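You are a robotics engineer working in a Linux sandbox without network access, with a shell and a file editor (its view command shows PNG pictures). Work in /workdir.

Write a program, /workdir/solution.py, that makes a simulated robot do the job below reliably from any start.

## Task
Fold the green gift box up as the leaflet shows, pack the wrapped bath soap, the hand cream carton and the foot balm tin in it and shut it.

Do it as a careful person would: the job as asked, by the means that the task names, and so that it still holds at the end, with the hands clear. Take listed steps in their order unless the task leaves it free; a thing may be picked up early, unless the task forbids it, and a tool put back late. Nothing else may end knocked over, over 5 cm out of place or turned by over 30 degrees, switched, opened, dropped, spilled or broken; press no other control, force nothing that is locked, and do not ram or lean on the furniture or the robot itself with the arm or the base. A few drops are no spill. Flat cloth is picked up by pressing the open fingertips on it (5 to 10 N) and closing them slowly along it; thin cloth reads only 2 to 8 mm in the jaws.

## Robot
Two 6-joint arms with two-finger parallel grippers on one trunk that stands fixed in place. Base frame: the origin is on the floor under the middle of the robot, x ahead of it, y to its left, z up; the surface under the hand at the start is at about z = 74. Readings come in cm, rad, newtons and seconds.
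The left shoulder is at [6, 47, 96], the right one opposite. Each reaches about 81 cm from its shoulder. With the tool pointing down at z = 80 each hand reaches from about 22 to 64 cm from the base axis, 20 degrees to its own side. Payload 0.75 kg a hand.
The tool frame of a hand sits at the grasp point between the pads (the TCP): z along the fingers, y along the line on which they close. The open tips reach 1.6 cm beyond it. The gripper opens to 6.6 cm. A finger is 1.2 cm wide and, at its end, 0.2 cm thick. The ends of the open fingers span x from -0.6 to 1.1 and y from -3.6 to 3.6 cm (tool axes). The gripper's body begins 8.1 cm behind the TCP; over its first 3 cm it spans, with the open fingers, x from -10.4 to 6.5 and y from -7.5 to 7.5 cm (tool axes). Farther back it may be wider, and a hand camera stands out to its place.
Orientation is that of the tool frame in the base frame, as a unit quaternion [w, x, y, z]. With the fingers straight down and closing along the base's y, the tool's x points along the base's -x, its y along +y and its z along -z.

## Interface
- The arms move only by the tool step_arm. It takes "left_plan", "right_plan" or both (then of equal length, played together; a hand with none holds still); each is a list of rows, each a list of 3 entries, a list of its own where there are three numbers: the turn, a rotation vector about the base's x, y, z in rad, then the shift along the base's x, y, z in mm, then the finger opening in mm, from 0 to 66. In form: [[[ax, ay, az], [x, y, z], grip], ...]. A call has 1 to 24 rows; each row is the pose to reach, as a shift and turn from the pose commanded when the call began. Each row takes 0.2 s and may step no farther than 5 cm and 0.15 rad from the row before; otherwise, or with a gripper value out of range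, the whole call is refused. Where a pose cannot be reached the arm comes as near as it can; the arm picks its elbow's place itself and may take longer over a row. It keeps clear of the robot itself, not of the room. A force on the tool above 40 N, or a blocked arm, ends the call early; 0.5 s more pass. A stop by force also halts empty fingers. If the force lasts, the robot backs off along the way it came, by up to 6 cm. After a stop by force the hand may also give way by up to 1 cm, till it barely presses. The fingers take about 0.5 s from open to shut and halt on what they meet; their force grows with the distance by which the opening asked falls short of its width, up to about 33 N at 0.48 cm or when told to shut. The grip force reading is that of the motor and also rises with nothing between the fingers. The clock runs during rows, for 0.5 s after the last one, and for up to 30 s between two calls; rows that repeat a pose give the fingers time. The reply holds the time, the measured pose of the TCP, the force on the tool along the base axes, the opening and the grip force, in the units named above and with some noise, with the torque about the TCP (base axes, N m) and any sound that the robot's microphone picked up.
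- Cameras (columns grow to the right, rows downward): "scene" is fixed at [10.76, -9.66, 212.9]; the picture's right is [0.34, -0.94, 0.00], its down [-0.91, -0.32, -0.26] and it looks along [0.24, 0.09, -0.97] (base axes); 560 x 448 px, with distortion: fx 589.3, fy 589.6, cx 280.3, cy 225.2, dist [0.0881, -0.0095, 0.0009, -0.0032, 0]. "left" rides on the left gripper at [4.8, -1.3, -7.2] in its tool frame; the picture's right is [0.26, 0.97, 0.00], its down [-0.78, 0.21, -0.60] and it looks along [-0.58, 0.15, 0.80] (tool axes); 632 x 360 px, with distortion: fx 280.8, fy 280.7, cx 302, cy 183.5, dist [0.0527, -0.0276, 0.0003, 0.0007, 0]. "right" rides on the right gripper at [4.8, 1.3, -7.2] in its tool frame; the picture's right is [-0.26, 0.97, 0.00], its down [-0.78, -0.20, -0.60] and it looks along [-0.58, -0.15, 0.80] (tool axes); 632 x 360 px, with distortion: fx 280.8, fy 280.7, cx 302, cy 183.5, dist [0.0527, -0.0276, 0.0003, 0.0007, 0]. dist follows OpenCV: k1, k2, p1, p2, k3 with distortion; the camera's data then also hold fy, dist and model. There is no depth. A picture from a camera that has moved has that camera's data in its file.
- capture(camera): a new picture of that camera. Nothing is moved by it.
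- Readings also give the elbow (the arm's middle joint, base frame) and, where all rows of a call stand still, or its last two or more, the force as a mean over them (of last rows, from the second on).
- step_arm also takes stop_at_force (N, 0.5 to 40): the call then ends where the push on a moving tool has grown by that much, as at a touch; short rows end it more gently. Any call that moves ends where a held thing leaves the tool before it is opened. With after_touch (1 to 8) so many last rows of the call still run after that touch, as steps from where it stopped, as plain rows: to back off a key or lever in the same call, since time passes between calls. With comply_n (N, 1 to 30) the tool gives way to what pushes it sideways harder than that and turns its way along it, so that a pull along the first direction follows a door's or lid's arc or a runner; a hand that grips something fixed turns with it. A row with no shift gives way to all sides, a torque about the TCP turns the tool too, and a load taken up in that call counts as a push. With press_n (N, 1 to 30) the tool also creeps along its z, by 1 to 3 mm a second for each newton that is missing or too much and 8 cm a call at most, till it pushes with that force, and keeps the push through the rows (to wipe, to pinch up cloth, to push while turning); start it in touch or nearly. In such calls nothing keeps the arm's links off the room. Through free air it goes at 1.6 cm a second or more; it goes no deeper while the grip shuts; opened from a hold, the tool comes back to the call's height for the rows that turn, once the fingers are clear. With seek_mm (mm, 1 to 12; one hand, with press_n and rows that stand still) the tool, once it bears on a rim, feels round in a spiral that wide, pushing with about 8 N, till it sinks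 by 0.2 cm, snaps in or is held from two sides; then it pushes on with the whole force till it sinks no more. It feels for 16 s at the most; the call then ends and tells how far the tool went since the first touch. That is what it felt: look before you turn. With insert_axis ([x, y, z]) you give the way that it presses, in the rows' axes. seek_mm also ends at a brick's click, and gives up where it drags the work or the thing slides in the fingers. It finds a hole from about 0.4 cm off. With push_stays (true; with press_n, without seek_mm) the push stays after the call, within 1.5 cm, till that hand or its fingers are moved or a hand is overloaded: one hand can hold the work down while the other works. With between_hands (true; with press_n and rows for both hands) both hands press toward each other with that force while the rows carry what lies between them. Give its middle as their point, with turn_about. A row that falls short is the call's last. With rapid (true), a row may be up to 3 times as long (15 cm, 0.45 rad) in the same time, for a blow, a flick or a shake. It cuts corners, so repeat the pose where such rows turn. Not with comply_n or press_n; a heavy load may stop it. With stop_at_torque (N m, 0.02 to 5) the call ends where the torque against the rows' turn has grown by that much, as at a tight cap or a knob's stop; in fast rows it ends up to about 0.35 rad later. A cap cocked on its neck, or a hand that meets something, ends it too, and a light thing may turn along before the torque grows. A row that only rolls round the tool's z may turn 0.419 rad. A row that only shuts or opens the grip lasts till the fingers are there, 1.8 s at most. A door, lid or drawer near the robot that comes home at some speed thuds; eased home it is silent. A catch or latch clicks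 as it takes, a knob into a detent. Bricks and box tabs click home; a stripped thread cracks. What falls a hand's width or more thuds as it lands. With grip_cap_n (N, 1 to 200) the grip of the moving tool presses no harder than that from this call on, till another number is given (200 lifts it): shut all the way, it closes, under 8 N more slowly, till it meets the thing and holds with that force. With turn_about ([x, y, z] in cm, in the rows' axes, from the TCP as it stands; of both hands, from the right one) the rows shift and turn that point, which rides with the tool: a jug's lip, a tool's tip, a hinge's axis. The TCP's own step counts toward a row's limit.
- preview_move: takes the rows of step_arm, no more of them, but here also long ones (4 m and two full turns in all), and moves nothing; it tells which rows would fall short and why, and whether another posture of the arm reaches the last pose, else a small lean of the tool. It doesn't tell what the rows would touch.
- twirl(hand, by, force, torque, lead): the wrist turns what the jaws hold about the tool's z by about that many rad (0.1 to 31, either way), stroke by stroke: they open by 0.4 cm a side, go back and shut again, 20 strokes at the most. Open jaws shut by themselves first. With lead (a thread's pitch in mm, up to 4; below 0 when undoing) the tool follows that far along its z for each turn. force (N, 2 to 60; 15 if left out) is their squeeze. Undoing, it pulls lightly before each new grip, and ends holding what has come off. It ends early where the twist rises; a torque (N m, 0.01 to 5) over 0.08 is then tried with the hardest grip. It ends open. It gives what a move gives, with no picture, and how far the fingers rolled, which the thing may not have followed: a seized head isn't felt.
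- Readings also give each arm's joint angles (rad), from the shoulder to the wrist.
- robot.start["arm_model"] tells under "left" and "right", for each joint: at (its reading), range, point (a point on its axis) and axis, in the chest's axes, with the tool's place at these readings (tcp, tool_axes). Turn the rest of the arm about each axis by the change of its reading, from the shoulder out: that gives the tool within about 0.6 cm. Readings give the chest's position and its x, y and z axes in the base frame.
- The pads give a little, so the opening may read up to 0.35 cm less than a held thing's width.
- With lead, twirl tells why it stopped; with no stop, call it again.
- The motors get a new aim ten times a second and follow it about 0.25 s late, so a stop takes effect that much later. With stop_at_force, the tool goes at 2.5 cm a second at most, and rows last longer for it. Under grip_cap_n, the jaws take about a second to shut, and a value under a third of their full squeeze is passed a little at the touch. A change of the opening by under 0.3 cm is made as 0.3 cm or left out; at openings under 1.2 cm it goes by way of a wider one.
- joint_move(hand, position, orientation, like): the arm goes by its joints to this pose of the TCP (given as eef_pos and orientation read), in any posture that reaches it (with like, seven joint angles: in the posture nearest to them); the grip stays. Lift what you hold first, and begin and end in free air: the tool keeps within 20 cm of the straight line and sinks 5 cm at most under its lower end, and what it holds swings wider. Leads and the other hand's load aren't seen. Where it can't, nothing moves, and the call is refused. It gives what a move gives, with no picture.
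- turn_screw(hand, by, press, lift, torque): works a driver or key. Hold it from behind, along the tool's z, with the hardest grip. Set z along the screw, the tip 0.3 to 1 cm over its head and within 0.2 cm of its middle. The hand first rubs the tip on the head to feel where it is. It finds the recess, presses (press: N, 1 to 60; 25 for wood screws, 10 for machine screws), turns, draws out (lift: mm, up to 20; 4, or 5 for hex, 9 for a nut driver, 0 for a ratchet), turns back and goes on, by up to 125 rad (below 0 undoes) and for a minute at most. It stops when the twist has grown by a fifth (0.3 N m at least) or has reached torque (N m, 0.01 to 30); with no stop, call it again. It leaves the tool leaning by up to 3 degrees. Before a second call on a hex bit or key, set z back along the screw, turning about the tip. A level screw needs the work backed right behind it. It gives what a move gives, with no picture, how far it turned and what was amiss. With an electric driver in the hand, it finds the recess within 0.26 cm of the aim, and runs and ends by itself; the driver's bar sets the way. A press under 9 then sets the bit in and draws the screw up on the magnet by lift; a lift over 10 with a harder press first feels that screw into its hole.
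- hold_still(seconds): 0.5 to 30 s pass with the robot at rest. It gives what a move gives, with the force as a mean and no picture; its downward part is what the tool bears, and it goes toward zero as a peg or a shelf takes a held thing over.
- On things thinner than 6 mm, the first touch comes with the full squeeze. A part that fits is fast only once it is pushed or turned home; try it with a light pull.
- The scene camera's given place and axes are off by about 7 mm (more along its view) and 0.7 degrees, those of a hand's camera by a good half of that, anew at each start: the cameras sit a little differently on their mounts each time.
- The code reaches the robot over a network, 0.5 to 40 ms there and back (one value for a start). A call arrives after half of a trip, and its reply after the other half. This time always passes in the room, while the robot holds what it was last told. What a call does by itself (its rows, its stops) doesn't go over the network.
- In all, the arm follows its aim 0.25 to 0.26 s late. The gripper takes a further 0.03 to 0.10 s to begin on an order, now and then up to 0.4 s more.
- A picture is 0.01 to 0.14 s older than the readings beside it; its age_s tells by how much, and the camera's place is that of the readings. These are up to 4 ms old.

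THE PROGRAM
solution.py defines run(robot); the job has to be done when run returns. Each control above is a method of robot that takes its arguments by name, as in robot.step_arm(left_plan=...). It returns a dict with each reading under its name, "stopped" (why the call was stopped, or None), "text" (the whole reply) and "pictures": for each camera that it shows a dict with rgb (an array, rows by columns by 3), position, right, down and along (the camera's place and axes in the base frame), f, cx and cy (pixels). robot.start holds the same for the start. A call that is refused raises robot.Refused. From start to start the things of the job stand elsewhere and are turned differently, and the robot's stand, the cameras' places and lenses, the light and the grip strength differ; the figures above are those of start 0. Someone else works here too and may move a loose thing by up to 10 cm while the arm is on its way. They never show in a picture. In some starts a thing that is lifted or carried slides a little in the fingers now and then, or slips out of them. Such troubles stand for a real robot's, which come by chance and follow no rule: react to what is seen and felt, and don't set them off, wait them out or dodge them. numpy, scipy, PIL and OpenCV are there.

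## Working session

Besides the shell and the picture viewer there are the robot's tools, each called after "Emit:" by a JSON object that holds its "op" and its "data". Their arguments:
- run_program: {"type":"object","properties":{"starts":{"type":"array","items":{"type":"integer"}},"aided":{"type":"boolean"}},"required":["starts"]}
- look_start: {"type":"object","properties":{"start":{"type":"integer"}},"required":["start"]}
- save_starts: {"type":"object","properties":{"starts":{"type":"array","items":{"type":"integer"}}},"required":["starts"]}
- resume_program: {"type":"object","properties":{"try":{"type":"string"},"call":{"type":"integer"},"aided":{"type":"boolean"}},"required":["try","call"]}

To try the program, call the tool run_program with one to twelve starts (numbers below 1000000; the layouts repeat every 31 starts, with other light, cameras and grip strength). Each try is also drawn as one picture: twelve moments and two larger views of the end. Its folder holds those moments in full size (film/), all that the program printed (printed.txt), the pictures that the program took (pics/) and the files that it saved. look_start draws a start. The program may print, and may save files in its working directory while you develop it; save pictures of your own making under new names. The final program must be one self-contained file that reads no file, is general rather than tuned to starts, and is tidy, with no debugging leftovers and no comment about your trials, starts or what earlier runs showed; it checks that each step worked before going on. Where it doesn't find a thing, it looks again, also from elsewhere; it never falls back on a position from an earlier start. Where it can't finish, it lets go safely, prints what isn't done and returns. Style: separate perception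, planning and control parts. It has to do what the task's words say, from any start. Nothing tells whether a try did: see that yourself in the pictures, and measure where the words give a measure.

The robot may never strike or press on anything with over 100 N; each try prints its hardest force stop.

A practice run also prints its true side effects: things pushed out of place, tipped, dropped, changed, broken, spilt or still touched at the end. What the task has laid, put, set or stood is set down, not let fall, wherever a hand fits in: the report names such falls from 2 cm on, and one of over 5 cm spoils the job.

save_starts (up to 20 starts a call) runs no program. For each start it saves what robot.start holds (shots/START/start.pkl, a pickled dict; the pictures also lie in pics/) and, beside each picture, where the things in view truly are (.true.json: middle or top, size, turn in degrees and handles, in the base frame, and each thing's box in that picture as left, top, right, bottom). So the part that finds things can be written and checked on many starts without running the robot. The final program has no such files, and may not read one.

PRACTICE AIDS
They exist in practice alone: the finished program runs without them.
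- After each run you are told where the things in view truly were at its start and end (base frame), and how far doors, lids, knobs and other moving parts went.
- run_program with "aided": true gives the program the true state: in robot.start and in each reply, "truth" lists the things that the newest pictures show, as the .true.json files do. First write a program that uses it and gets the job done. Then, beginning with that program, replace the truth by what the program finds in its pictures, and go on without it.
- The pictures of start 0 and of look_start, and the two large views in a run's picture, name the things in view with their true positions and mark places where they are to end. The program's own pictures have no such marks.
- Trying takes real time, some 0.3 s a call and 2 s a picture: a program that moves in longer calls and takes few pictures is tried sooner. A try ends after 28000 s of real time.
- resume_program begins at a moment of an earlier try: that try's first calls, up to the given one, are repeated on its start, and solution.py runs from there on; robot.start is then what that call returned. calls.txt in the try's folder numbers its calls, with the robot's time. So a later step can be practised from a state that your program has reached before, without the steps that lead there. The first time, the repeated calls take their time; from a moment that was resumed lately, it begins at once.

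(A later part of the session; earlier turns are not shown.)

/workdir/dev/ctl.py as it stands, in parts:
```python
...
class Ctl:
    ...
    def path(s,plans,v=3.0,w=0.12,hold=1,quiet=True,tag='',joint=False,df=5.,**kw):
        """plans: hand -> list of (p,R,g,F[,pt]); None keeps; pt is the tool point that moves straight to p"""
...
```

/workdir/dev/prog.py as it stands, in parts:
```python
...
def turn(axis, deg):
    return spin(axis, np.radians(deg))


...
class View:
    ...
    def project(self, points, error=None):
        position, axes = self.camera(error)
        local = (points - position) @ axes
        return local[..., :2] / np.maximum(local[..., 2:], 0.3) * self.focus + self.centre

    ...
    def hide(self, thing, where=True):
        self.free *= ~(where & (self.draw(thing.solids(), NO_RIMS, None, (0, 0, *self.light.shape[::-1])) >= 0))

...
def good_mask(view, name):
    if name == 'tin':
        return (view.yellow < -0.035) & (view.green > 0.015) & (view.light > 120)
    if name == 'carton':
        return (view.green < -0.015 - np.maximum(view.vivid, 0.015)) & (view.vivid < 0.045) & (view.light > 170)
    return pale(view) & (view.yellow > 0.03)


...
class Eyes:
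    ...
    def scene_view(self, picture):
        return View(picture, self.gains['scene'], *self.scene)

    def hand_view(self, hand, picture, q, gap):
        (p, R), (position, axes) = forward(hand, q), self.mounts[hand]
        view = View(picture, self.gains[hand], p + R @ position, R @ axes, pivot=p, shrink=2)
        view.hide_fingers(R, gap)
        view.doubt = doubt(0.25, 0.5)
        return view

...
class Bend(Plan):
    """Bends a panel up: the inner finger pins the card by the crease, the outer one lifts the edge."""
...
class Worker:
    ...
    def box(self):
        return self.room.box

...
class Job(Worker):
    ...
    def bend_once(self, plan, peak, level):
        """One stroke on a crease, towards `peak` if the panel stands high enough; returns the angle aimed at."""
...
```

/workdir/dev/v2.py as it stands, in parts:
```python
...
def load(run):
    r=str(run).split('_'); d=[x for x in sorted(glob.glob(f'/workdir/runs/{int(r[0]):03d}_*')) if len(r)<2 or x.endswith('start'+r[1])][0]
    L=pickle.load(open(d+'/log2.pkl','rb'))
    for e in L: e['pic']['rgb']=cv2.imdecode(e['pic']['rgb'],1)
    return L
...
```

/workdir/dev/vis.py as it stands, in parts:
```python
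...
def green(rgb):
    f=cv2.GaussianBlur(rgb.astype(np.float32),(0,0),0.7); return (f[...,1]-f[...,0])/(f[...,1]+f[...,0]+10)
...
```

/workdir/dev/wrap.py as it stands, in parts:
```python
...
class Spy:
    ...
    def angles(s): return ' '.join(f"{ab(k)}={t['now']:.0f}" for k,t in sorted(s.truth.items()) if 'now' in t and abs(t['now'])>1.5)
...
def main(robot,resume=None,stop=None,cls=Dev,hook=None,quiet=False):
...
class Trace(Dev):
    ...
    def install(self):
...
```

View /workdir/tmp/v1.png

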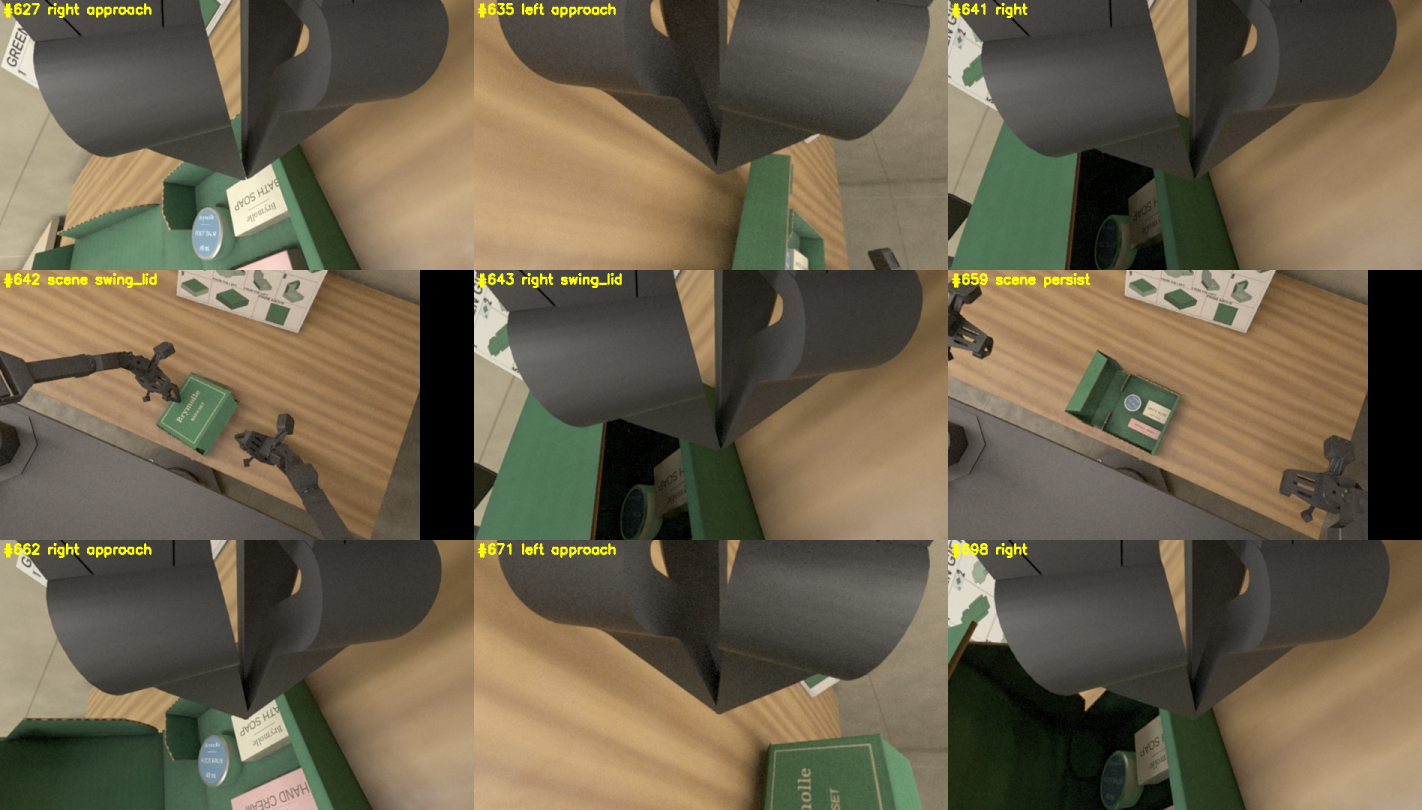

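View /workdir/tmp/v.png

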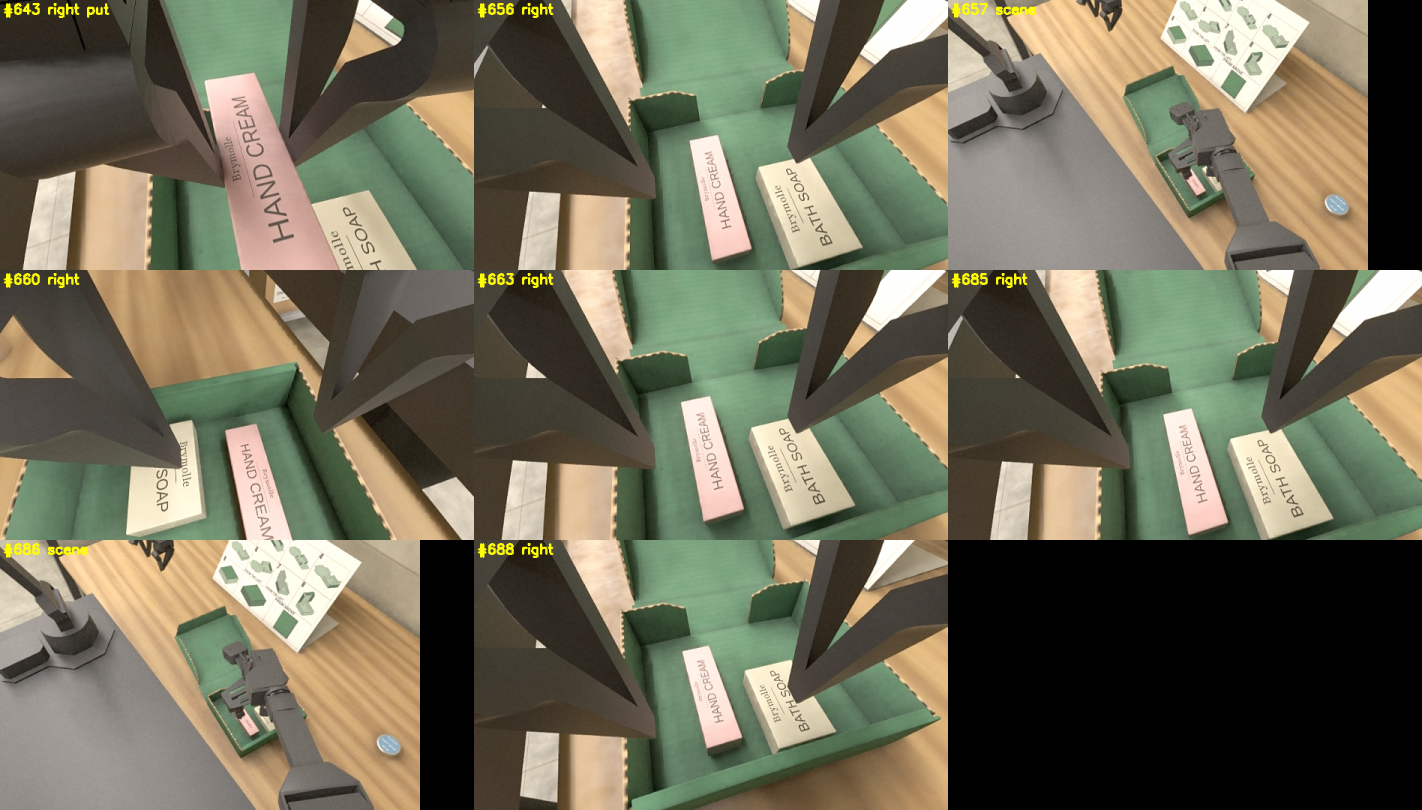

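```bash
cd /workdir; cat src/c_see.py; cat dev/st.py
```

```text
# ---------------------------------------------------------------- perception

NO_RIMS = np.zeros((0, 4, 3))
CARD_COLOUR = np.array([0.283, 0.42, 0.297])
LEFT_MOUNT = (np.array([4.83, -1.28, -7.2]),
              np.array([[0.2563, -0.7757, -0.5768], [0.9666, 0.2057, 0.1528], [0.0002, -0.5967, 0.8025]]))
MOUNTS = {'left': LEFT_MOUNT,
          'right': (LEFT_MOUNT[0] * [1, -1, 1], LEFT_MOUNT[1] * np.outer([1, -1, 1], [-1, 1, 1]))}


def doubt(cm, deg):
    """Standard deviations of a pose's shift and rotation vector."""
    return np.r_[[cm] * 3, [np.radians(deg)] * 3]


def camera_pose(picture):
    return np.array(picture['position']), np.c_[picture['right'], picture['down'], picture['along']]


def colour_gains(pictures):
    """Channel gains that give the card its known colour, or None if no card shows."""
    rgb = np.vstack([p['rgb'][::3, ::3].reshape(-1, 3) for p in pictures]).astype(float)
    card = rgb[(rgb[:, 1] - rgb[:, 0] > 0.085 * (rgb.sum(1) + 15)) & (rgb[:, 1] > 60)]
    if len(card) < 100:
        return None
    return CARD_COLOUR / np.median(card / card.sum(1, keepdims=True), axis=0)


class View:
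    """An undistorted picture, the colours of its pixels and the camera that took it.

    `error` is a small move of the camera about `pivot` that a fit may find, and `doubt`
    says how large it is expected to be.  A hand camera's pivot is the tool's point.
    """

    def __init__(self, picture, gains, position, axes, pivot=None, shrink=1):
        K = np.array([[picture['f'], 0, picture['cx']], [0, picture['fy'], picture['cy']], [0, 0, 1.]])
        rgb = cv2.undistort(np.asarray(picture['rgb']), K, np.array(picture['dist'], float))
        rgb = cv2.resize(rgb.astype(np.float32), None, fx=1 / shrink, fy=1 / shrink, interpolation=cv2.INTER_AREA)
        self.focus, self.centre = np.diag(K)[:2] / shrink, (K[:2, 2] + 0.5) / shrink - 0.5
        self.position, self.axes = position, axes
        self.pivot = position if pivot is None else pivot
        self.error, self.doubt = np.zeros(6), np.zeros(6)
        red, green, blue = np.moveaxis(cv2.GaussianBlur(rgb, (0, 0), 0.5) * np.float32(gains), -1, 0)
        self.light = red + green + blue + 15
        self.green = (green - red) / self.light
        self.yellow = (red + green - 2 * blue) / 2 / self.light
        self.vivid = 0.476 * self.green + 0.879 * self.yellow
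        self.free = np.ones(self.light.shape, np.float32)

    def camera(self, error=None):
        error = self.error if error is None else error
        R = from_rotvec(error[3:])
        return self.pivot + error[:3] + R @ (self.position - self.pivot), R @ self.axes

    def project(self, points, error=None):
        position, axes = self.camera(error)
        local = (points - position) @ axes
        return local[..., :2] / np.maximum(local[..., 2:], 0.3) * self.focus + self.centre

    def on_level(self, pixels, z=TABLE):
        """Where the rays of these pixels meet a level plane."""
        position, axes = self.camera()
        flat = (np.asarray(pixels, float) - self.centre) / self.focus
        rays = np.concatenate([flat, np.ones_like(flat[..., :1])], -1) @ axes.T
        return position + rays * (z - position[2]) / np.minimum(rays[..., 2:], -0.05)

    def hide_fingers(self, R, gap):
        """Leave out what the fingers cover, since they mirror the colours around them."""
        finger = np.array([(-0.3, -0.1, 1.7), (0.95, -0.1, 1.7), (0.95, 0.35, 1.7), (-0.3, 0.35, 1.7),
                           (-1.6, 0, -1.9), (1.6, 0, -1.4), (1.6, 1.6, -1.4), (-1.6, 2, -1.9),
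                           (-3.2, 0, -5), (-3.2, 5, -5), (2.6, 4.5, -4.5), (2.2, 0, -4.5)])
        for side in (-1, 1):
            points = self.pivot + ((finger + Y * gap / 20) * (1, side, 1)) @ R.T
            cv2.fillConvexPoly(self.free, cv2.convexHull(self.project(points).astype(np.int32)), 0)

    def hide(self, thing, where=True):
        self.free *= ~(where & (self.draw(thing.solids(), NO_RIMS, None, (0, 0, *self.light.shape[::-1])) >= 0))

    def card_evidence(self):
        """Per pixel: +1 for green card to -1 for table or cut edge, and how much that counts."""
        return (np.clip((self.green - 0.005) / 0.09, -1, 1),
                np.clip((self.vivid - 0.06) / 0.025, 0, 1) * np.clip(self.light / 30 - 2, 0, 1) * self.free)

    def wood(self):
        return (self.green < -0.055) & (self.vivid > 0.07) & (self.light > 130)

    def draw(self, solids, rims, error, window):
        """The picture these pieces would give within a window: +1 on them, -1 beside them."""
        fine, (x0, y0, x1, y1) = 3, window
        position, axes = self.camera(error)
        canvas = np.zeros(((y1 - y0) * fine, (x1 - x0) * fine), np.uint8)

        def pixels(local):
            spots = local[..., :2] / local[..., 2:] * self.focus + self.centre - (x0, y0)
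            return np.round(((spots + 0.5) * fine - 0.5) * 8).astype(np.int32)

        for solid in solids:
            a = (solid - position) @ axes
            if a[..., 2].min() < 1:
                b = np.roll(a, 1, axis=1)
                cut = (a[..., 2] < 1) != (b[..., 2] < 1)
                share = (1 - a[cut][:, 2:]) / (b[cut] - a[cut])[:, 2:]
                a = np.vstack([a[a[..., 2] >= 1], a[cut] + share * (b[cut] - a[cut])])
            if a.size:
                cv2.fillConvexPoly(canvas, cv2.convexHull(pixels(a.reshape(-1, 3))), 255, shift=3)
        local = (rims - position) @ axes
        cv2.fillPoly(canvas, list(pixels(local[local[..., 2].min(1) > 1])), 0, shift=3)
        return cv2.resize(canvas, (x1 - x0, y1 - y0), interpolation=cv2.INTER_AREA).astype(np.float32) / 127.5 - 1


class Match:
    """Compares drawings of one thing with the evidence in one view."""

    def __init__(self, view, evidence, thing, border):
        self.view = view
        points = np.vstack([solid.reshape(-1, 3) for solid in thing.solids()])
        spots, size = view.project(points), np.array(view.light.shape[::-1])
        x0, y0 = np.clip(spots.min(0) - border, 0, size - 8).astype(int)
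        x1, y1 = np.clip(spots.max(0) + border, (x0 + 8, y0 + 8), size).astype(int)
        self.window = (x0, y0, x1, y1)
        self.seen, self.weight = (layer[y0:y1, x0:x1].astype(np.float32) for layer in evidence)
        self.range = np.percentile(norm(points - view.position), 20)

    def sight(self, thing):
        return thing.rims_in_sight(self.view.camera()[0]) if isinstance(thing, Box) else None

    def residual(self, thing, sight, error=None, blur=0.7):
        rims = NO_RIMS if sight is None else thing.rims()[sight]
        drawn = cv2.GaussianBlur(self.view.draw(thing.solids(), rims, error, self.window), (0, 0), 0.7)
        misfit = (drawn - self.seen) * self.weight
        if blur >= 2:
            misfit = cv2.resize(misfit, None, fx=1 / blur, fy=1 / blur, interpolation=cv2.INTER_AREA)
        return cv2.GaussianBlur(misfit, (0, 0), 1.2 if blur >= 2 else blur).ravel()

    def cost(self, thing):
        """The misfit, as an area at the thing's distance."""
        return float(np.square(self.residual(thing, self.sight(thing)) * self.range / self.view.focus[0]).sum())


def wrong_share(matches, thing):
    """The share of the thing's area on which drawings and pictures disagree; 1 if it is hardly seen."""
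    areas = [(m.weight * (m.seen > 0)).sum() for m in matches]
    shares = [(np.abs(m.residual(thing, m.sight(thing))) > 1.2).sum() / area
              for m, area in zip(matches, areas) if area > 40]
    return np.mean(shares) if shares else 1.


def align(matches, build, spread, lever, blurs):
    """Fit the numbers x of a thing `build(x)`, and the views' errors, to the pictures.

    x starts from zero with standard deviations `spread`; a unit of x moves the thing's
    edges by about `lever` cm.  Returns x and the information matrix of the whole fit.
    """
    count = len(spread)
    sigma = np.concatenate([spread] + [np.maximum(m.view.doubt, 1e-7) for m in matches])
    x = np.concatenate([np.zeros(count)] + [m.view.error for m in matches])
    for blur in blurs:
        information, pull = np.diag(sigma ** -2.), -x / sigma ** 2 * (sigma > 1e-6)
        thing = build(x[:count])
        for i, match in enumerate(matches):
            own = np.arange(6) + count + 6 * i
            columns = [k for k in [*range(count), *own] if sigma[k] > 1e-6]
            sight, step = match.sight(thing), 0.6 * max(blur, 1) * match.range / match.view.focus[0]
            levers = np.r_[lever, np.tile([1, 1, 1] + [match.range] * 3, len(matches))]

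            def residual(k=0, by=0.):
                z = x + by * (np.arange(len(x)) == k)
                return match.residual(build(z[:count]) if by and k < count else thing, sight, z[own], blur)

            J = np.array([(residual(k, step / levers[k]) - residual(k, -step / levers[k])) * levers[k] / 2 / step
                          for k in columns], float)
            information[np.ix_(columns, columns)] += 0.15 * J @ J.T
            pull[columns] -= 0.15 * J @ residual()
        x = x + np.linalg.solve(information, pull)
        for i, match in enumerate(matches):
            match.view.error = x[count + 6 * i:count + 6 * i + 6]
    return x[:count], information


def fit_pose(matches, thing, cm, deg, blurs):
    x, _ = align(matches, lambda x: thing.moved(thing.pose + x), [cm, cm, deg], [1, 1, 0.2], blurs)
    return thing.moved(thing.pose + x)


def search_box(views, box, yaws):
    """The place and turn, anywhere on the table, at which the box best covers the green."""
    xs, ys = np.arange(-20., 100), np.arange(-80., 100)
    grid = np.stack(np.meshgrid(xs, ys, [TABLE]), -1)[:, :, 0]
    plans = [cv2.remap(np.multiply(*view.card_evidence()).astype(np.float32),
                       view.project(grid).astype(np.float32), None, cv2.INTER_LINEAR) for view in views]
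    best = []
    for yaw in yaws:
        cover = 0
        for view, plan in zip(views, plans):
            stamp = np.zeros((101, 101), np.float32)
            for solid in box.moved((*box.pose[:2], yaw)).solids():
                shadow = view.on_level(view.project(solid.reshape(-1, 3)))[:, :2] - box.pose[:2] + 50
                cv2.fillConvexPoly(stamp, cv2.convexHull(np.round(shadow * 8).astype(np.int32)), 1, shift=3)
            cover = cover + cv2.filter2D(plan, -1, stamp, borderType=cv2.BORDER_CONSTANT)
        _, score, _, (column, row) = cv2.minMaxLoc(cover)
        best.append((score, xs[column], ys[row], yaw))
    return box.moved(max(best)[1:])


def track_box(views, box, hinges, drift):
    """Refit the box after it may have drifted; `hinges` gives the range each named one may be in.

    The first view is the scene camera's.  Also returns the share of the green that does not fit.
    """
    for view in views:
        view.error = np.zeros(6)
    matches = [Match(view, view.card_evidence(), box, 40) for view in views]
    box = fit_pose(matches[:1], box, drift, 3 * drift, (6, 3, 3, 2) if drift > 1 else (3, 2))
    names = list(hinges)

    def cost(box):
        return sum(match.cost(box) for match in matches)

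    if any(PANELS[name].parent in names for name in names) and len(names) < 4:
        coarse = [np.arange(*hinges[name], 3. + 6 * len(names)) for name in names]
        box = min([box] + [box.folded(dict(zip(names, angles))) for angles in itertools.product(*coarse)], key=cost)
    for name in names * min(len(names), 2):
        box = min([box.folded({name: angle}) for angle in np.arange(*hinges[name], 3.)], key=cost)

    def build(x):
        return Box(*(box.pose + x[:3]), {**box.angles, **{n: box.angles[n] + d for n, d in zip(names, x[3:])}})

    x, _ = align(matches, build, [0.5, 0.5, 1.5] + [6] * len(names), [1, 1, 0.2] + [0.1] * len(names),
                 (4, 3, 2, 2, 1, 1, 0.7))
    return build(x), wrong_share(matches, build(x))


def find_lid(view, box):
    """The angle of the half-shut lid, from the front, where its bent flap is lit and the inside dark; or None."""
    view.hide(Outsides(box, view.position, 'front wall', 'wall top'))
    green = (view.green > 0.05) & (view.free > 0)
    lit = green & (view.light > max(0.5 * np.percentile(np.r_[view.light[green], 0], 90), 80))
    match = Match(view, (2. * lit - 1, view.free), box, 200)
    covers = {angle: Outsides(box.folded({'lid': angle}), view.position, 'lid', 'lid flap') for angle in range(44, 76)}
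    angle = min(covers, key=lambda angle: match.cost(covers[angle]))
    return angle if wrong_share([match], covers[angle]) < 0.35 else None


def find_mount(hand, pictures, gap):
    """How a hand camera really sits, from the edges of the fingers in its pictures."""
    inner, inner_root = np.array([-0.14, -0.05, 1.61]), np.array([-1.38, 0.29, -1.9])
    outer, outer_root = np.array([0.81, 0.23, 1.61]), np.array([1.44, 1.45, -1.4])
    edges = [(inner, inner_root, np.linspace(0.06, 0.95, 10)), (outer, outer_root, np.linspace(0.06, 0.8, 10)),
             (inner, np.array([0.81, -0.04, 1.61]), np.linspace(0.25, 0.75, 4))]
    middle = (inner + inner_root + outer + outer_root) / 4
    spots, ahead, within = np.moveaxis(np.array([
        (np.array([a + (b - a) * t, a + (b - a) * (t + 0.01), middle]) + Y * gap / 20) * (1, side, 1)
        for side in (1, -1) for a, b, shares in edges for t in shares]), 1, 0)
    views = [View(picture, np.ones(3), *MOUNTS[hand]) for picture in pictures]
    lights, view, sigma = [gaussian_filter(v.light / 3, 0.6) for v in views], views[0], doubt(0.35, 0.23)
    for reach in (28, 20, 10, 5, 3, 3):
        pixels = view.project(spots)
        normals = (view.project(ahead) - pixels)[:, ::-1] * (1, -1)
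        normals *= (np.sign(((pixels - view.project(within)) * normals).sum(1)) / norm(normals))[:, None]
        steps = np.arange(-reach, reach + 0.01, 0.5)
        lines = pixels[:, None] + steps[:, None] * normals[:, None]
        found = []
        for light in lights:
            level = map_coordinates(light, [lines[..., 1], lines[..., 0]], order=1, mode='nearest')
            rise = level[:, 2:] - level[:, :-2]
            peak = (rise / (level[:, 1:-1] + 20)).argmax(1)[:, None]
            weight = np.maximum(rise, 0) ** 2 * (np.abs(np.arange(rise.shape[1]) - peak) < 4) + 1e-9
            found.append((weight @ steps[1:-1] / weight.sum(1), np.take_along_axis(rise, peak, 1)[:, 0] > 4))

        def misfit(error):
            shift = ((view.project(spots, error) - pixels) * normals).sum(1)
            return np.concatenate([(shift - edge) * clear * 2 for edge, clear in found] + [error / sigma])

        view.error = least_squares(misfit, view.error, loss='soft_l1', f_scale=2, x_scale=sigma).x
    return view.camera()


def sight_tool(view, R, blank):
    """The tool's pose in the flat blank's axes as one picture gives it, with a weight matrix."""
    view.doubt = doubt(1.5, 5)
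    match = Match(view, view.card_evidence(), blank, 80)
    _, information = align([match], lambda x: blank, [], [], (14, 14, 10, 10, 6, 6, 3, 3, 2, 1, 1, 0.7))
    if wrong_share([match], blank) > 0.03:
        return None
    spread = np.linalg.inv(information) + np.diag(doubt(0.12, 0.25) ** 2)
    return (blank.to_local(view.pivot + view.error[:3]), blank.R.T @ from_rotvec(view.error[3:]) @ R,
            np.linalg.cholesky(np.linalg.inv(spread)).T)


def solve_offsets(sightings, blank):
    """The joints' zero errors and the blank's pose that agree best with all sightings."""
    sigma = np.r_[1.5, 1.5, 1., np.tile(np.radians([4, 2.3, 2.3, 6, 3, 6]), 2)]

    def split(x):
        return Placed(*(blank.pose + x[:3])), {'left': x[3:9], 'right': x[9:]}

    def misfit(x):
        place, offsets = split(x)
        errors = [x / sigma]
        for hand, q, (p_seen, R_seen, weight) in sightings:
            p, R = forward(hand, q + offsets[hand])
            errors.append(weight @ np.r_[p - place.to_base(p_seen), to_rotvec(R @ (place.R @ R_seen).T)])
        return np.concatenate(errors)

    place, offsets = split(least_squares(misfit, np.zeros(15), loss='soft_l1', f_scale=1.5, x_scale=sigma).x)
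    return blank.moved(place.pose), offsets


def blobs(mask, closing):
    """The outlines of a mask's patches, the largest first."""
    mask = cv2.morphologyEx(mask.astype(np.uint8), cv2.MORPH_CLOSE, np.ones((closing, closing), np.uint8))
    return sorted(cv2.findContours(mask, cv2.RETR_EXTERNAL, cv2.CHAIN_APPROX_NONE)[0], key=cv2.contourArea)[::-1]


def filled(view, outline):
    return cv2.fillConvexPoly(np.zeros(view.light.shape, np.float32), cv2.convexHull(outline), 1)


class Tabletop:
    """The part of the table that the scene camera sees, as a convex outline."""

    def __init__(self, view):
        top = cv2.morphologyEx((view.wood() | (view.green > 0.08)).astype(np.uint8), cv2.MORPH_OPEN, np.ones((5, 5)))
        wood = view.wood() & (top > 0)
        corners = [view.on_level(np.argwhere(wood & (filled(view, outline) > 0))[:, ::-1])
                   for outline in blobs(top, 3) if cv2.contourArea(outline) > 2500]
        corners = np.vstack([c for c in corners if len(c) and np.median(c[:, 0]) > 20])[:, :2]
        self.outline = cv2.convexHull(corners.astype(np.float32))[:, 0].astype(float)

    def inside(self, points):
        """How far within the edge points are."""
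        along = np.roll(self.outline, -1, 0) - self.outline
        inward = along[:, ::-1] * (-1, 1) / norm(along)[:, None]
        return (points[..., :2] @ inward.T - (self.outline * inward).sum(1)).min(-1)


def pale(view):
    """Pixels that are as light as paper, judged by the table's wood."""
    paper = 1.2 * np.median(view.light[view.wood()]) if view.wood().any() else 400
    return (view.light > paper) & (np.abs(view.green + 0.015) < 0.04) & (view.yellow < 0.115)


def find_leaflet(views):
    """The pose in which the sheet best covers paper and its margin does not, or None."""
    def patch(across, heights):
        return np.array([(z * Leaflet.SLOPE - (z == 0) * 1.2, y, z) for y in across for z in heights])

    sheet = patch(np.linspace(-20, 20, 13), (1, 2.5, 8, 14, 20, 25))
    margin = np.vstack([patch(np.linspace(-20, 20, 21), (0,)), patch((-22.2, 22.2), np.linspace(1, 25, 12))])
    points, shares = np.vstack([sheet, margin]), np.r_[[1 / len(sheet)] * len(sheet), [-1 / len(margin)] * len(margin)]
    papers = [cv2.morphologyEx(pale(v).astype(np.float32), cv2.MORPH_CLOSE, np.ones((9, 9))) for v in views]
    best, reach = np.array([68., 8., 0.]), np.array([32., 52., 60.])
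    for step, blur in ((2.5, 4), (1., 2), (0.4, 1)):
        axes = [np.arange(-r, r + 0.01, s) + b for b, r, s in zip(best, reach, (step, step, 3 * step))]
        poses = np.stack(np.meshgrid(*axes), -1).reshape(-1, 3).astype(np.float32)
        spots = points @ np.swapaxes(turn(UP, poses[:, 2]), 1, 2) + np.c_[poses[:, :2], [TABLE] * len(poses)][:, None]
        score = 0
        for view, paper in zip(views, papers):
            evidence = cv2.GaussianBlur((paper - view.wood()) * view.free, (0, 0), blur)
            score += cv2.remap(evidence, view.project(spots).astype(np.float32), None, cv2.INTER_LINEAR) @ shares
        best, reach = poses[score.argmax()], 2 * np.array([step, step, 3 * step])
    return Leaflet(*best) if score.max() > 0.6 else None


def good_mask(view, name):
    if name == 'tin':
        return (view.yellow < -0.035) & (view.green > 0.015) & (view.light > 120)
    if name == 'carton':
        return (view.green < -0.015 - np.maximum(view.vivid, 0.015)) & (view.vivid < 0.045) & (view.light > 170)
    return pale(view) & (view.yellow > 0.03)


def find_good(view, name, allowed):
    """A good's pose from its colour and outline, or None; `allowed(point)` limits where."""
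    mask = good_mask(view, name) & (view.free > 0)
    closing = max(3, int(0.9 * view.focus[0] / (view.position[2] - TABLE)))
    found = []
    for outline in blobs(cv2.morphologyEx(mask.astype(np.uint8), cv2.MORPH_OPEN, np.ones((2, 2))), closing)[:8]:
        top = view.on_level(outline[:, 0], TABLE + GOOD_HEIGHT)[:, :2].astype(np.float32)
        middle, (a, b), yaw = cv2.minAreaRect(top)
        good = Good(name, *middle, yaw if a > b else yaw + 90)
        if not 0.35 < a * b / good.length / good.width < 3 or not allowed(good.origin):
            continue
        patch = filled(view, outline)
        around = (cv2.dilate(patch, np.ones((4 * closing + 1,) * 2)) - patch) * view.free * (view.light > 100)
        if (around * (view.wood() | (view.green > 0.05))).sum() < 0.3 * around.sum():
            continue
        evidence = (2 * patch - 1, np.maximum(patch, (view.vivid > 0.07) | (name == 'tin')) * view.free)
        match = Match(view, evidence, good, 25)
        good = fit_pose([match], good, 3, 1e-7 if name == 'tin' else 30, (3, 3, 2, 2, 1, 1))
        found.append((wrong_share([match], good), good))
    share, good = min(found, key=lambda f: f[0], default=(1, None))
    return good if share < 0.2 else None


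class Eyes:
    """What is known of the cameras; turns their pictures into views."""

    def __init__(self, pictures):
        self.scene = camera_pose(pictures['scene'])
        self.mounts, self.gains = dict(MOUNTS), dict.fromkeys(pictures, np.ones(3))
        for camera, picture in pictures.items():
            self.balance(camera, [picture])

    def balance(self, camera, pictures):
        gains = colour_gains(pictures)
        if gains is not None:
            self.gains[camera] = gains

    def scene_view(self, picture):
        return View(picture, self.gains['scene'], *self.scene)

    def hand_view(self, hand, picture, q, gap):
        (p, R), (position, axes) = forward(hand, q), self.mounts[hand]
        view = View(picture, self.gains[hand], p + R @ position, R @ axes, pivot=p, shrink=2)
        view.hide_fingers(R, gap)
        view.doubt = doubt(0.25, 0.5)
        return view

    def calibrate(self, shots, scene, blank, leaflet):
        """From pictures of the flat blank, find the cameras' places; returns the blank and the joints' errors.

        Each shot is a hand, its joint readings and its picture, taken with open fingers.
        """
        for hand in HANDS:
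            pictures = [picture for taker, _, picture in shots if taker == hand]
            self.balance(hand, pictures)
            self.mounts[hand] = find_mount(hand, pictures, 66)
        offsets = dict.fromkeys(HANDS, np.zeros(6))
        for _ in range(3):
            sightings = []
            for hand, q, picture in shots:
                view = self.hand_view(hand, picture, q + offsets[hand], 66)
                view.hide(leaflet)
                sighting = sight_tool(view, forward(hand, q + offsets[hand])[1], blank)
                sightings += [(hand, q, sighting)] if sighting else []
            blank, offsets = solve_offsets(sightings, blank)
        if min(sum(taker == hand for taker, *_ in sightings) for hand in HANDS) < 3:
            raise Setback('the hand cameras do not show the flat box clearly')
        scene.doubt = doubt(0.8, 0.7)
        align([Match(scene, scene.card_evidence(), blank, 40)], lambda x: blank, [], [], (6, 6, 3, 3, 2, 1, 1, 0.7))
        self.scene = scene.camera()
        return blank, offsets


"""load the checkpointed state of a run: st(run,start,step) -> job-like"""
import sys,pickle,glob; sys.path.insert(0,'/workdir/dev')
from wrap import *
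def st(run,start,step):
    d=glob.glob(f'/workdir/runs/{run:03d}_*start{start}')[0]
    marks=pickle.load(open(d+'/marks.pkl','rb'))
    job=Dev.__new__(Dev); job.hands=Hands.__new__(Hands)
    if step>20:
        e=[e for e in pickle.load(open(d+'/log2.pkl','rb')) if e['n']==step][0]
        s=pickle.loads(e['state']); s[1].box=e.get('box',s[1].box); job.eyes,job.room,job.hands.arms=s; job.truth=e['truth']
        job.__dict__.update(pickle.loads(marks[max(k for k,v in marks.items() if v[0]<=step)][1])[4])
    else:
        job.eyes,job.room,job.hands.arms,job.truth,extra=pickle.loads(marks[step][1]); job.__dict__.update(extra)
    return job
```

```bash
cd /workdir; cat > dev/gv.py <<'EOF'
"""views of a logged run"""
import sys; sys.path.insert(0,'/workdir/dev')
from st import *
def views(run,start,ns):
    d=glob.glob(f'/workdir/runs/{run:03d}_*start{start}')[0]
    for e in pickle.load(open(d+'/log2.pkl','rb')):
        if ns is None or e['n'] in ns:
            eyes,room,arms=pickle.loads(e['state']); p=dict(e['pic']); p['rgb']=cv2.imdecode(p['rgb'],1); c=e['cam']
            if c=='scene': v=eyes.scene_view(p)
            else: a=arms[c]; v=eyes.hand_view(c,p,a.q+a.offsets,a.gap)
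            if room.leaflet: v.hide(room.leaflet)
            yield e,room,v
EOF
python3 - <<'EOF'
import sys; sys.path.insert(0,'dev')
from gv import *
ims=[]
for e,room,v in views(103,347,(656,660,663,685,688)):
    m=good_mask(v,'carton')&(v.free>0)
    t=e['truth']['hand cream carton']; px=v.project(np.array(t['centre'])+[0,0,1.1]+np.linspace(-4,4,5)[:,None]*(turn(UP,t['yaw'])@X)).astype(int).clip(0,179+130)
    np.set_printoptions(precision=3)
    px[:,1]=px[:,1].clip(0,179)
    print(e['n'],v.green[px[:,1],px[:,0]],v.vivid[px[:,1],px[:,0]],v.yellow[px[:,1],px[:,0]],v.light[px[:,1],px[:,0]].round())
    im=np.dstack([v.light/3]*3).clip(0,255).astype(np.uint8); im[m]=(0,0,255); ims.append(im[::-1,::-1])
cv2.imwrite('tmp/v.png',np.hstack(ims))
EOF
```

```text
656 [-0.077 -0.054 -0.026 -0.05  -0.011] [0.019 0.024 0.02  0.023 0.018] [0.063 0.056 0.036 0.053 0.026] [646. 529. 666. 526. 730.]
660 [-0.088 -0.072 -0.05  -0.027 -0.027] [0.019 0.022 0.019 0.021 0.016] [0.07  0.064 0.048 0.038 0.032] [598. 521. 678. 631.  86.]
663 [-0.084 -0.048 -0.029 -0.04  -0.011] [0.019 0.022 0.02  0.027 0.018] [0.067 0.051 0.038 0.052 0.027] [628. 593. 649. 482. 729.]
685 [-0.084 -0.053 -0.022 -0.025 -0.009] [0.019 0.021 0.02  0.021 0.018] [0.067 0.053 0.035 0.038 0.026] [636. 577. 667. 639. 733.]
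688 [-0.072 -0.053 -0.024 -0.042 -0.015] [0.02  0.023 0.018 0.024 0.016] [0.061 0.055 0.034 0.05  0.026] [651. 525. 681. 509. 727.]
```

View /workdir/tmp/v.png

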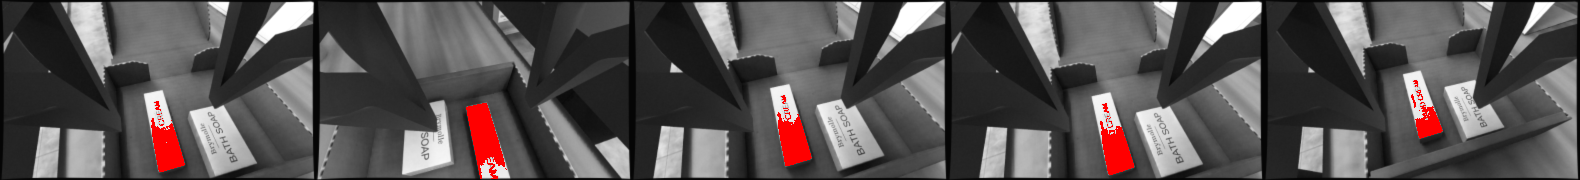

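```bash
cd /workdir; for d in runs/09[5-9]_* runs/103_*; do [ -f $d/log.txt ] || continue; echo -n "$(basename $d) R:"; grep -E " bend .*rlw=" $d/log.txt | grep -oE "rlw=[-0-9/]+" | cut -c5- | tr '\n' ' '; echo -n " L:"; grep -E " bend .*llw=" $d/log.txt | grep -oE "llw=[-0-9/]+" | cut -c5-| tr '\n' ' '; echo -n " | "; grep "^== 17" $d/log.txt | grep -oE "(llw|rlw|lf)=[0-9]+" | tr '\n' ' '; grep -c "lid does not go down" $d/log.txt; done | grep -v "R: L:"; sed -n 1,140p src/b_model.py | grep -n -i -B1 -A22 "^PANELS\|def blank\|wing" | head -90
```

```text
099_start310 R:10/15 25/33 52/57 78/81 82/84 88/90  L:7/16 31/35 81/81 91/90  | llw=90 lf=73 rlw=90 0
099_start311 R:13/20 33/39 82/84 89/91  L:21/24 55/55 91/91  | 0
099_start312 R:12/15 26/32 48/53 78/81 88/90  L:20/26 44/46 79/80 92/92  | 0
099_start313 R:10/12 23/29 48/53 83/87 89/92  L:20/22 46/47 82/81 91/90  | llw=90 lf=68 rlw=92 0
099_start318 R:11/16 26/31 45/48 80/81 84/86 90/91  L:20/22 35/37 83/83 89/90  | llw=90 lf=72 rlw=91 0
099_start320 R:13/14 27/32 47/52 81/84 89/91  L:17/26 45/47 82/82 91/91  | llw=91 lf=72 rlw=91 0
103_start341 R:18/26 36/40 82/84 91/93  L:19/25 45/47 82/81 84/83  | llw=83 lf=69 rlw=93 1
103_start343 R:13/14 30/34 53/58 81/83 89/91  L:12/25 39/41 79/79 90/89  | llw=89 lf=70 rlw=90 0
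103_start345 R:5/3 12/16 29/33 54/58 81/85 90/92  L:20/26 50/51 82/82 89/90  | llw=90 lf=70 rlw=92 0
103_start347 R:13/10 27/30 46/51 83/86 90/92  L:6/13 30/34 75/75 81/82 92/92  | 0
103_start348 R:16/17 31/32 80/83 92/93  L:18/21 35/38 81/82 90/91  | llw=91 lf=73 rlw=92 0
103_start350 R:7/5 17/27 79/83 90/92  L:20/26 45/46 82/82 92/91  | llw=91 lf=71 rlw=92 0
103_start352 R:9/11 24/30 48/53 83/85 89/91  L:15/19 37/39 85/84  | llw=84 lf=69 rlw=90 0
88-    ear = [(10, 8.32), (14.75, 8.32), (14.75, 12.4), (13.75, 14.2), (10, 14.2)]
89:    wing = [(9.15, 14.5), (11, 15.3), (12, 16.6), (13.55, 19.5), (13.55, 28.1), (9.15, 29.7)]
90-    side = [(9.65, -8.32), (14.95, -8.32), (14.95, 8.32), (9.65, 8.32)]
91-    panels = {
92-        'floor': (None, (0, 0), (0, 0), band(9.65, -8.65, 9.65, 8.65)),
93-        'front wall': ('floor', (0, -8.65), (0, -1), band(9.65, -13.96, 9.65, -8.65)),
94-        'wall top': ('front wall', (0, -13.96), (0, -1), band(9.2, -14.63, 9.2, -13.96)),
95-        'inner wall': ('wall top', (0, -14.63), (0, -1), band(8.75, -19.7, 9.15, -14.63)),
96-        'back wall': ('floor', (0, 8.65), (0, 1), band(9.65, 8.65, 9.65, 13.96)),
97-        'lid': ('back wall', (0, 13.96), (0, 1), band(9.15, 13.96, 9.15, 30.28)),
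98-        'lid flap': ('lid', (0, 30.28), (0, 1), band(8.6, 30.28, 7.35, 34.87))}
99-    for name, sx in (('left', -1), ('right', 1)):
100-        def mirrored(points, sy=1):
101-            return [(sx * x, sy * y) for x, y in points][::sx * sy]
102-        panels[f'{name} side'] = ('floor', (sx * 9.65, 0), (sx, 0), mirrored(side))
103:        panels[f'{name} lid wing'] = ('lid', (sx * 9.15, 23.8), (sx, 0), mirrored(wing))
104-        for end, sy in (('front', -1), ('back', 1)):
105-            panels[f'{name} {end} ear'] = (f'{name} side', (sx * 12.3, sy * 8.32), (0, sy),
106-                                           mirrored(ear, sy))
107-    return {name: Panel(parent, np.r_[crease, 0.], np.r_[outward, 0.], np.pad(outline, ((0, 0), (0, 1))))
108-            for name, (parent, crease, outward, outline) in panels.items()}
109-
110-
111-def cut_rims(panels):
112-    """For each panel the short pieces of its cut (not creased) edge, as strips of four corners."""
113-    rims = {}
114-    for name, panel in panels.items():
115-        creases = [p for p in panels.values() if p.parent and (p is panel or p.parent == name)]
116-        strips = []
117-        for a, b in zip(panel.outline, np.roll(panel.outline, -1, 0)):
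118-            if any(abs((a - c.crease) @ c.outward) + abs((b - c.crease) @ c.outward) < 0.01 for c in creases):
119-                continue
120-            ends = np.linspace(a, b, int(norm(b - a) / 1.5) + 2)
121-            half = UP * CARD / 2
122-            strips += [(c - half, d - half, d + half, c + half) for c, d in zip(ends, ends[1:])]
123-        rims[name] = np.array(strips).reshape(-1, 4, 3)
124-    return rims
125-
126-
127:PANELS = cut_blank()
128-RIMS = cut_rims(PANELS)
129-
130-
131-class Placed:
132-    """Something that stands on the table at x, y, turned by yaw."""
133-
134-    def __init__(self, x, y, yaw):
135-        self.pose = np.array([x, y, yaw], float)
136-        self.origin, self.R = np.array([x, y, TABLE]), turn(UP, yaw)
137-
138-    def to_base(self, points):
139-        return self.origin + np.asarray(points, float) @ self.R.T
140-
```

```bash
cd /workdir; cat > solution.py <<'EOF'
import sys; sys.path.insert(0,'/workdir/dev')
from wrap import *
class T(Trace):
    who=('bend_once',); show=('left side',); cam='left'
def hook(job):
    job.install(); plan=Bend(job.box,'left side','left',-1,0)
    print(job.box.angles['left side'], np.degrees(job.hands['left'].q))
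    for lv in (-2.5,):
        print(job.bend_once(plan,139,lv))
def run(robot): main(robot,resume=(103,88,366),cls=T,hook=hook)
EOF
cat src/e_control.py
```

```text
# ---------------------------------------------------------------- control

FRICTION = np.radians([0.2, 0.72, 0.35, 0.05, 0.1, 0.15])
STIFFNESS = np.array([90, 286, 215, 60, 90, 15.])


class Arm:
    """One arm: its readings, its known errors and what it was last told.

    `goal` is where the tool is meant to be and how hard it pushes there.  `command` is the
    pose that the robot is asked for to that end, with sag, friction and push allowed for.
    """

    def __init__(self, hand, reading):
        self.hand = hand
        self.offsets, self.trim, self.lag, self.heading = np.zeros((4, 6))
        self.read(reading)
        self.goal = Way(*self.pose(), 66, ZERO)
        position, axes = camera_pose(reading['pictures'][hand])
        self.from_camera = (self.goal.p - position) @ axes, axes.T @ self.goal.R
        self.command = forward(hand, self.q + SAG)

    def read(self, reading):
        R = Rotation.from_quat(np.roll(reading[f'{self.hand}_orientation'], -1)).as_matrix()
        self.q = inverse(self.hand, np.array(reading[f'{self.hand}_eef_pos']), R)
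        self.gap, self.squeeze = 10 * reading[f'{self.hand}_finger_gap'], reading[f'{self.hand}_grasp_force']

    def read_picture(self, picture):
        position, axes = camera_pose(picture)
        self.q = inverse(self.hand, position + axes @ self.from_camera[0], axes @ self.from_camera[1])

    def pose(self):
        return forward(self.hand, self.q + self.offsets + self.trim)

    def at(self, point):
        p, R = self.pose()
        return p + R @ point

    def balls(self):
        return arm_balls(self.hand, *self.pose(), self.gap)

    def correct(self, offsets, trim):
        """Take on new errors without moving."""
        q = inverse(self.hand, self.goal.p, self.goal.R) + offsets + trim - self.offsets - self.trim
        self.goal = Way(*forward(self.hand, q), self.goal.gap, self.goal.force)
        self.offsets, self.trim = offsets, trim

    def trim_by(self, error):
        """Allow for a small shift and turn of the tool that its camera has shown."""
        J, scale = jacobian(self.hand, self.q) / doubt(0.05, 0.1)[:, None], np.radians(1.5)
        trim = np.linalg.solve(J.T @ J + np.eye(6) / scale ** 2, J.T @ (error / doubt(0.05, 0.1)))
        self.correct(self.offsets, self.trim + trim)

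    def wound(self, way):
        """The joint angles for a waypoint, and how far the push winds the soft joints up."""
        q = inverse(self.hand, way.p, way.R)
        if not way.force.any():
            return q, np.zeros(6)
        return q, way.force @ jacobian(self.hand, q, TIPS)[:3] / 100 / STIFFNESS

    def commands(self, rows):
        before, poses = sum(self.wound(self.goal)), []
        for row in rows:
            q, wind = self.wound(row)
            if norm(forward(self.hand, q)[0] - row.p) > 0.5 or np.abs(q + wind - before).max() > 1:
                raise Setback(f'the {self.hand} hand cannot reach {row.p.round(1)}')
            moving = np.clip(self.heading + (q + wind - before) / 0.002, -1, 1)
            self.heading = np.where(np.abs(wind) > 0.7 * FRICTION, np.sign(wind), moving)
            before = q + wind
            poses.append(forward(self.hand, before - self.offsets - self.trim + SAG + self.lag
                                 + FRICTION * self.heading))
        return poses


class Hands:
    """Drives both arms along waypoints."""

    def __init__(self, robot):
        self.robot, self.clicks = robot, 0
        self.arms = {hand: Arm(hand, robot.start) for hand in HANDS}

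    def __getitem__(self, hand):
        return self.arms[hand]

    def call(self, tool, **arguments):
        try:
            reply = getattr(self.robot, tool)(**arguments)
        except self.robot.Refused as refusal:
            raise Setback(f'{tool} was refused: {refusal}') from refusal
        for arm in self.arms.values():
            arm.read(reply)
        self.clicks += ' '.join(re.findall('heard:.*', reply['text'])).count('click')
        return reply

    def capture(self, camera):
        picture = self.robot.capture(camera=camera)['pictures'][camera]
        if camera in HANDS:
            self[camera].read_picture(picture)
        return picture

    def wait(self, seconds):
        self.call('hold_still', seconds=seconds)

    def follow(self, plans, speed=3., turn_rate=0.12, force_rate=5., hold=1, by_joints=False, **options):
        """Play a list of waypoints for each hand in `plans`, at so many cm, rad and N a row."""
        rows, last = {hand: [] for hand in plans}, {hand: self[hand].goal for hand in plans}
        for ways in zip(*plans.values()):
            legs = {hand: Leg(hand, last[hand], way, by_joints) for hand, way in zip(plans, ways)}
            count = max(leg.rows(speed, turn_rate, force_rate) for leg in legs.values())
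            for hand, leg in legs.items():
                rows[hand] += [leg.at((i + 1) / count) for i in range(count)]
                last[hand] = rows[hand][-1]
        queue = {}
        for hand in plans:
            rows[hand] += [last[hand]] * hold
            if by_joints:
                self[hand].lag = np.zeros(6)
            queue[hand] = list(zip(rows[hand], self[hand].commands(rows[hand])))
        self.play(queue, options)

    def play(self, queue, options):
        """Send rows until all are done.  A card that slips from the fingers only interrupts them."""
        slips = 0
        while any(queue.values()):
            self.shorten_steps(queue)
            plans = {f'{hand}_plan': [[to_rotvec(R @ self[hand].command[1].T).tolist(),
                                       (10 * (p - self[hand].command[0])).tolist(),
                                       float(np.clip(row.gap, 0, 66))] for row, (p, R) in rows[:24]]
                     for hand, rows in queue.items()}
            reply = self.call('step_arm', **plans, **options)
            stopped = reply['stopped'] or 'out of reach' in reply['text']
            slipped = stopped and 'held thing left' in reply['text'] and slips < 6
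            in_row = re.search(r'in row (\d+)', reply['text'])
            done = int(in_row.group(1)) - 1 if stopped and in_row else 24
            for hand, rows in queue.items():
                if done:
                    self[hand].goal, self[hand].command = rows[:done][-1]
                del rows[:done]
            if stopped:
                slips, left = slips + 1, max(map(len, queue.values()))
                for hand in HANDS if reply['stopped'] else list(queue):
                    arm = self[hand]
                    if not slipped:
                        arm.goal, arm.lag = Way(*arm.pose(), arm.goal.gap, ZERO), np.zeros(6)
                    elif hand not in queue and arm.goal.force.any():
                        queue[hand] = [(arm.goal, arm.command)] * left
                    arm.command = forward(hand, arm.q + SAG)
                if not slipped:
                    raise Setback(f'a move was stopped: {reply["stopped"] or "out of reach"}')

    def shorten_steps(self, queue):
        """Halve steps that are longer than a row may be."""
        i = 0
        while i < max(map(len, queue.values())):
            steps = {hand: (rows[i - 1][1] if i else self[hand].command, rows[i][1]) for hand, rows in queue.items()}
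            if all(norm(b[0] - a[0]) < 4.9 and norm(to_rotvec(b[1] @ a[1].T)) < 0.147 for a, b in steps.values()):
                i += 1
                continue
            for hand, (a, b) in steps.items():
                halfway = ((a[0] + b[0]) / 2, from_rotvec(to_rotvec(b[1] @ a[1].T) / 2) @ a[1])
                queue[hand].insert(i, (queue[hand][i][0], halfway))

    def go(self, hand, *ways, **options):
        self.follow({hand: ways}, **options)

    def take_bearings(self, hand):
        """In free air, see that the arm is about at its goal; if not, reckon its command anew."""
        arm = self[hand]
        if norm(arm.pose()[0] - arm.goal.p) > 1.2:
            arm.command = forward(hand, arm.q + SAG + arm.lag + FRICTION * arm.heading)
            self.go(hand, Way())

    def settle(self, hand):
        """In free air, take out what the arm falls short of its goal."""
        arm = self[hand]
        for _ in range(3):
            if norm(arm.pose()[0] - arm.goal.p) < 0.12:
                return
            short = inverse(hand, arm.goal.p, arm.goal.R) - arm.offsets - arm.trim - arm.q
            arm.lag = np.clip(arm.lag + short, -0.03, 0.03)
            arm.heading = np.where(np.abs(short) > 0.0015, np.sign(short), arm.heading)
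            self.go(hand, Way())

    def touch(self, hand, way, **options):
        """Come down lightly on what is expected at a waypoint; returns where it was met."""
        self.go(hand, way.shifted(1.2 * UP), **options)
        self.settle(hand)
        self.go(hand, way, way._replace(force=-6 * UP), speed=0.6)
        return self[hand].at(way.point)

    def lift_off(self, hand, by, gap=None):
        """Stop pushing and draw back."""
        self.go(hand, Way(gap=gap, force=ZERO), Way(self[hand].pose()[0] + by), force_rate=8, hold=0)
```

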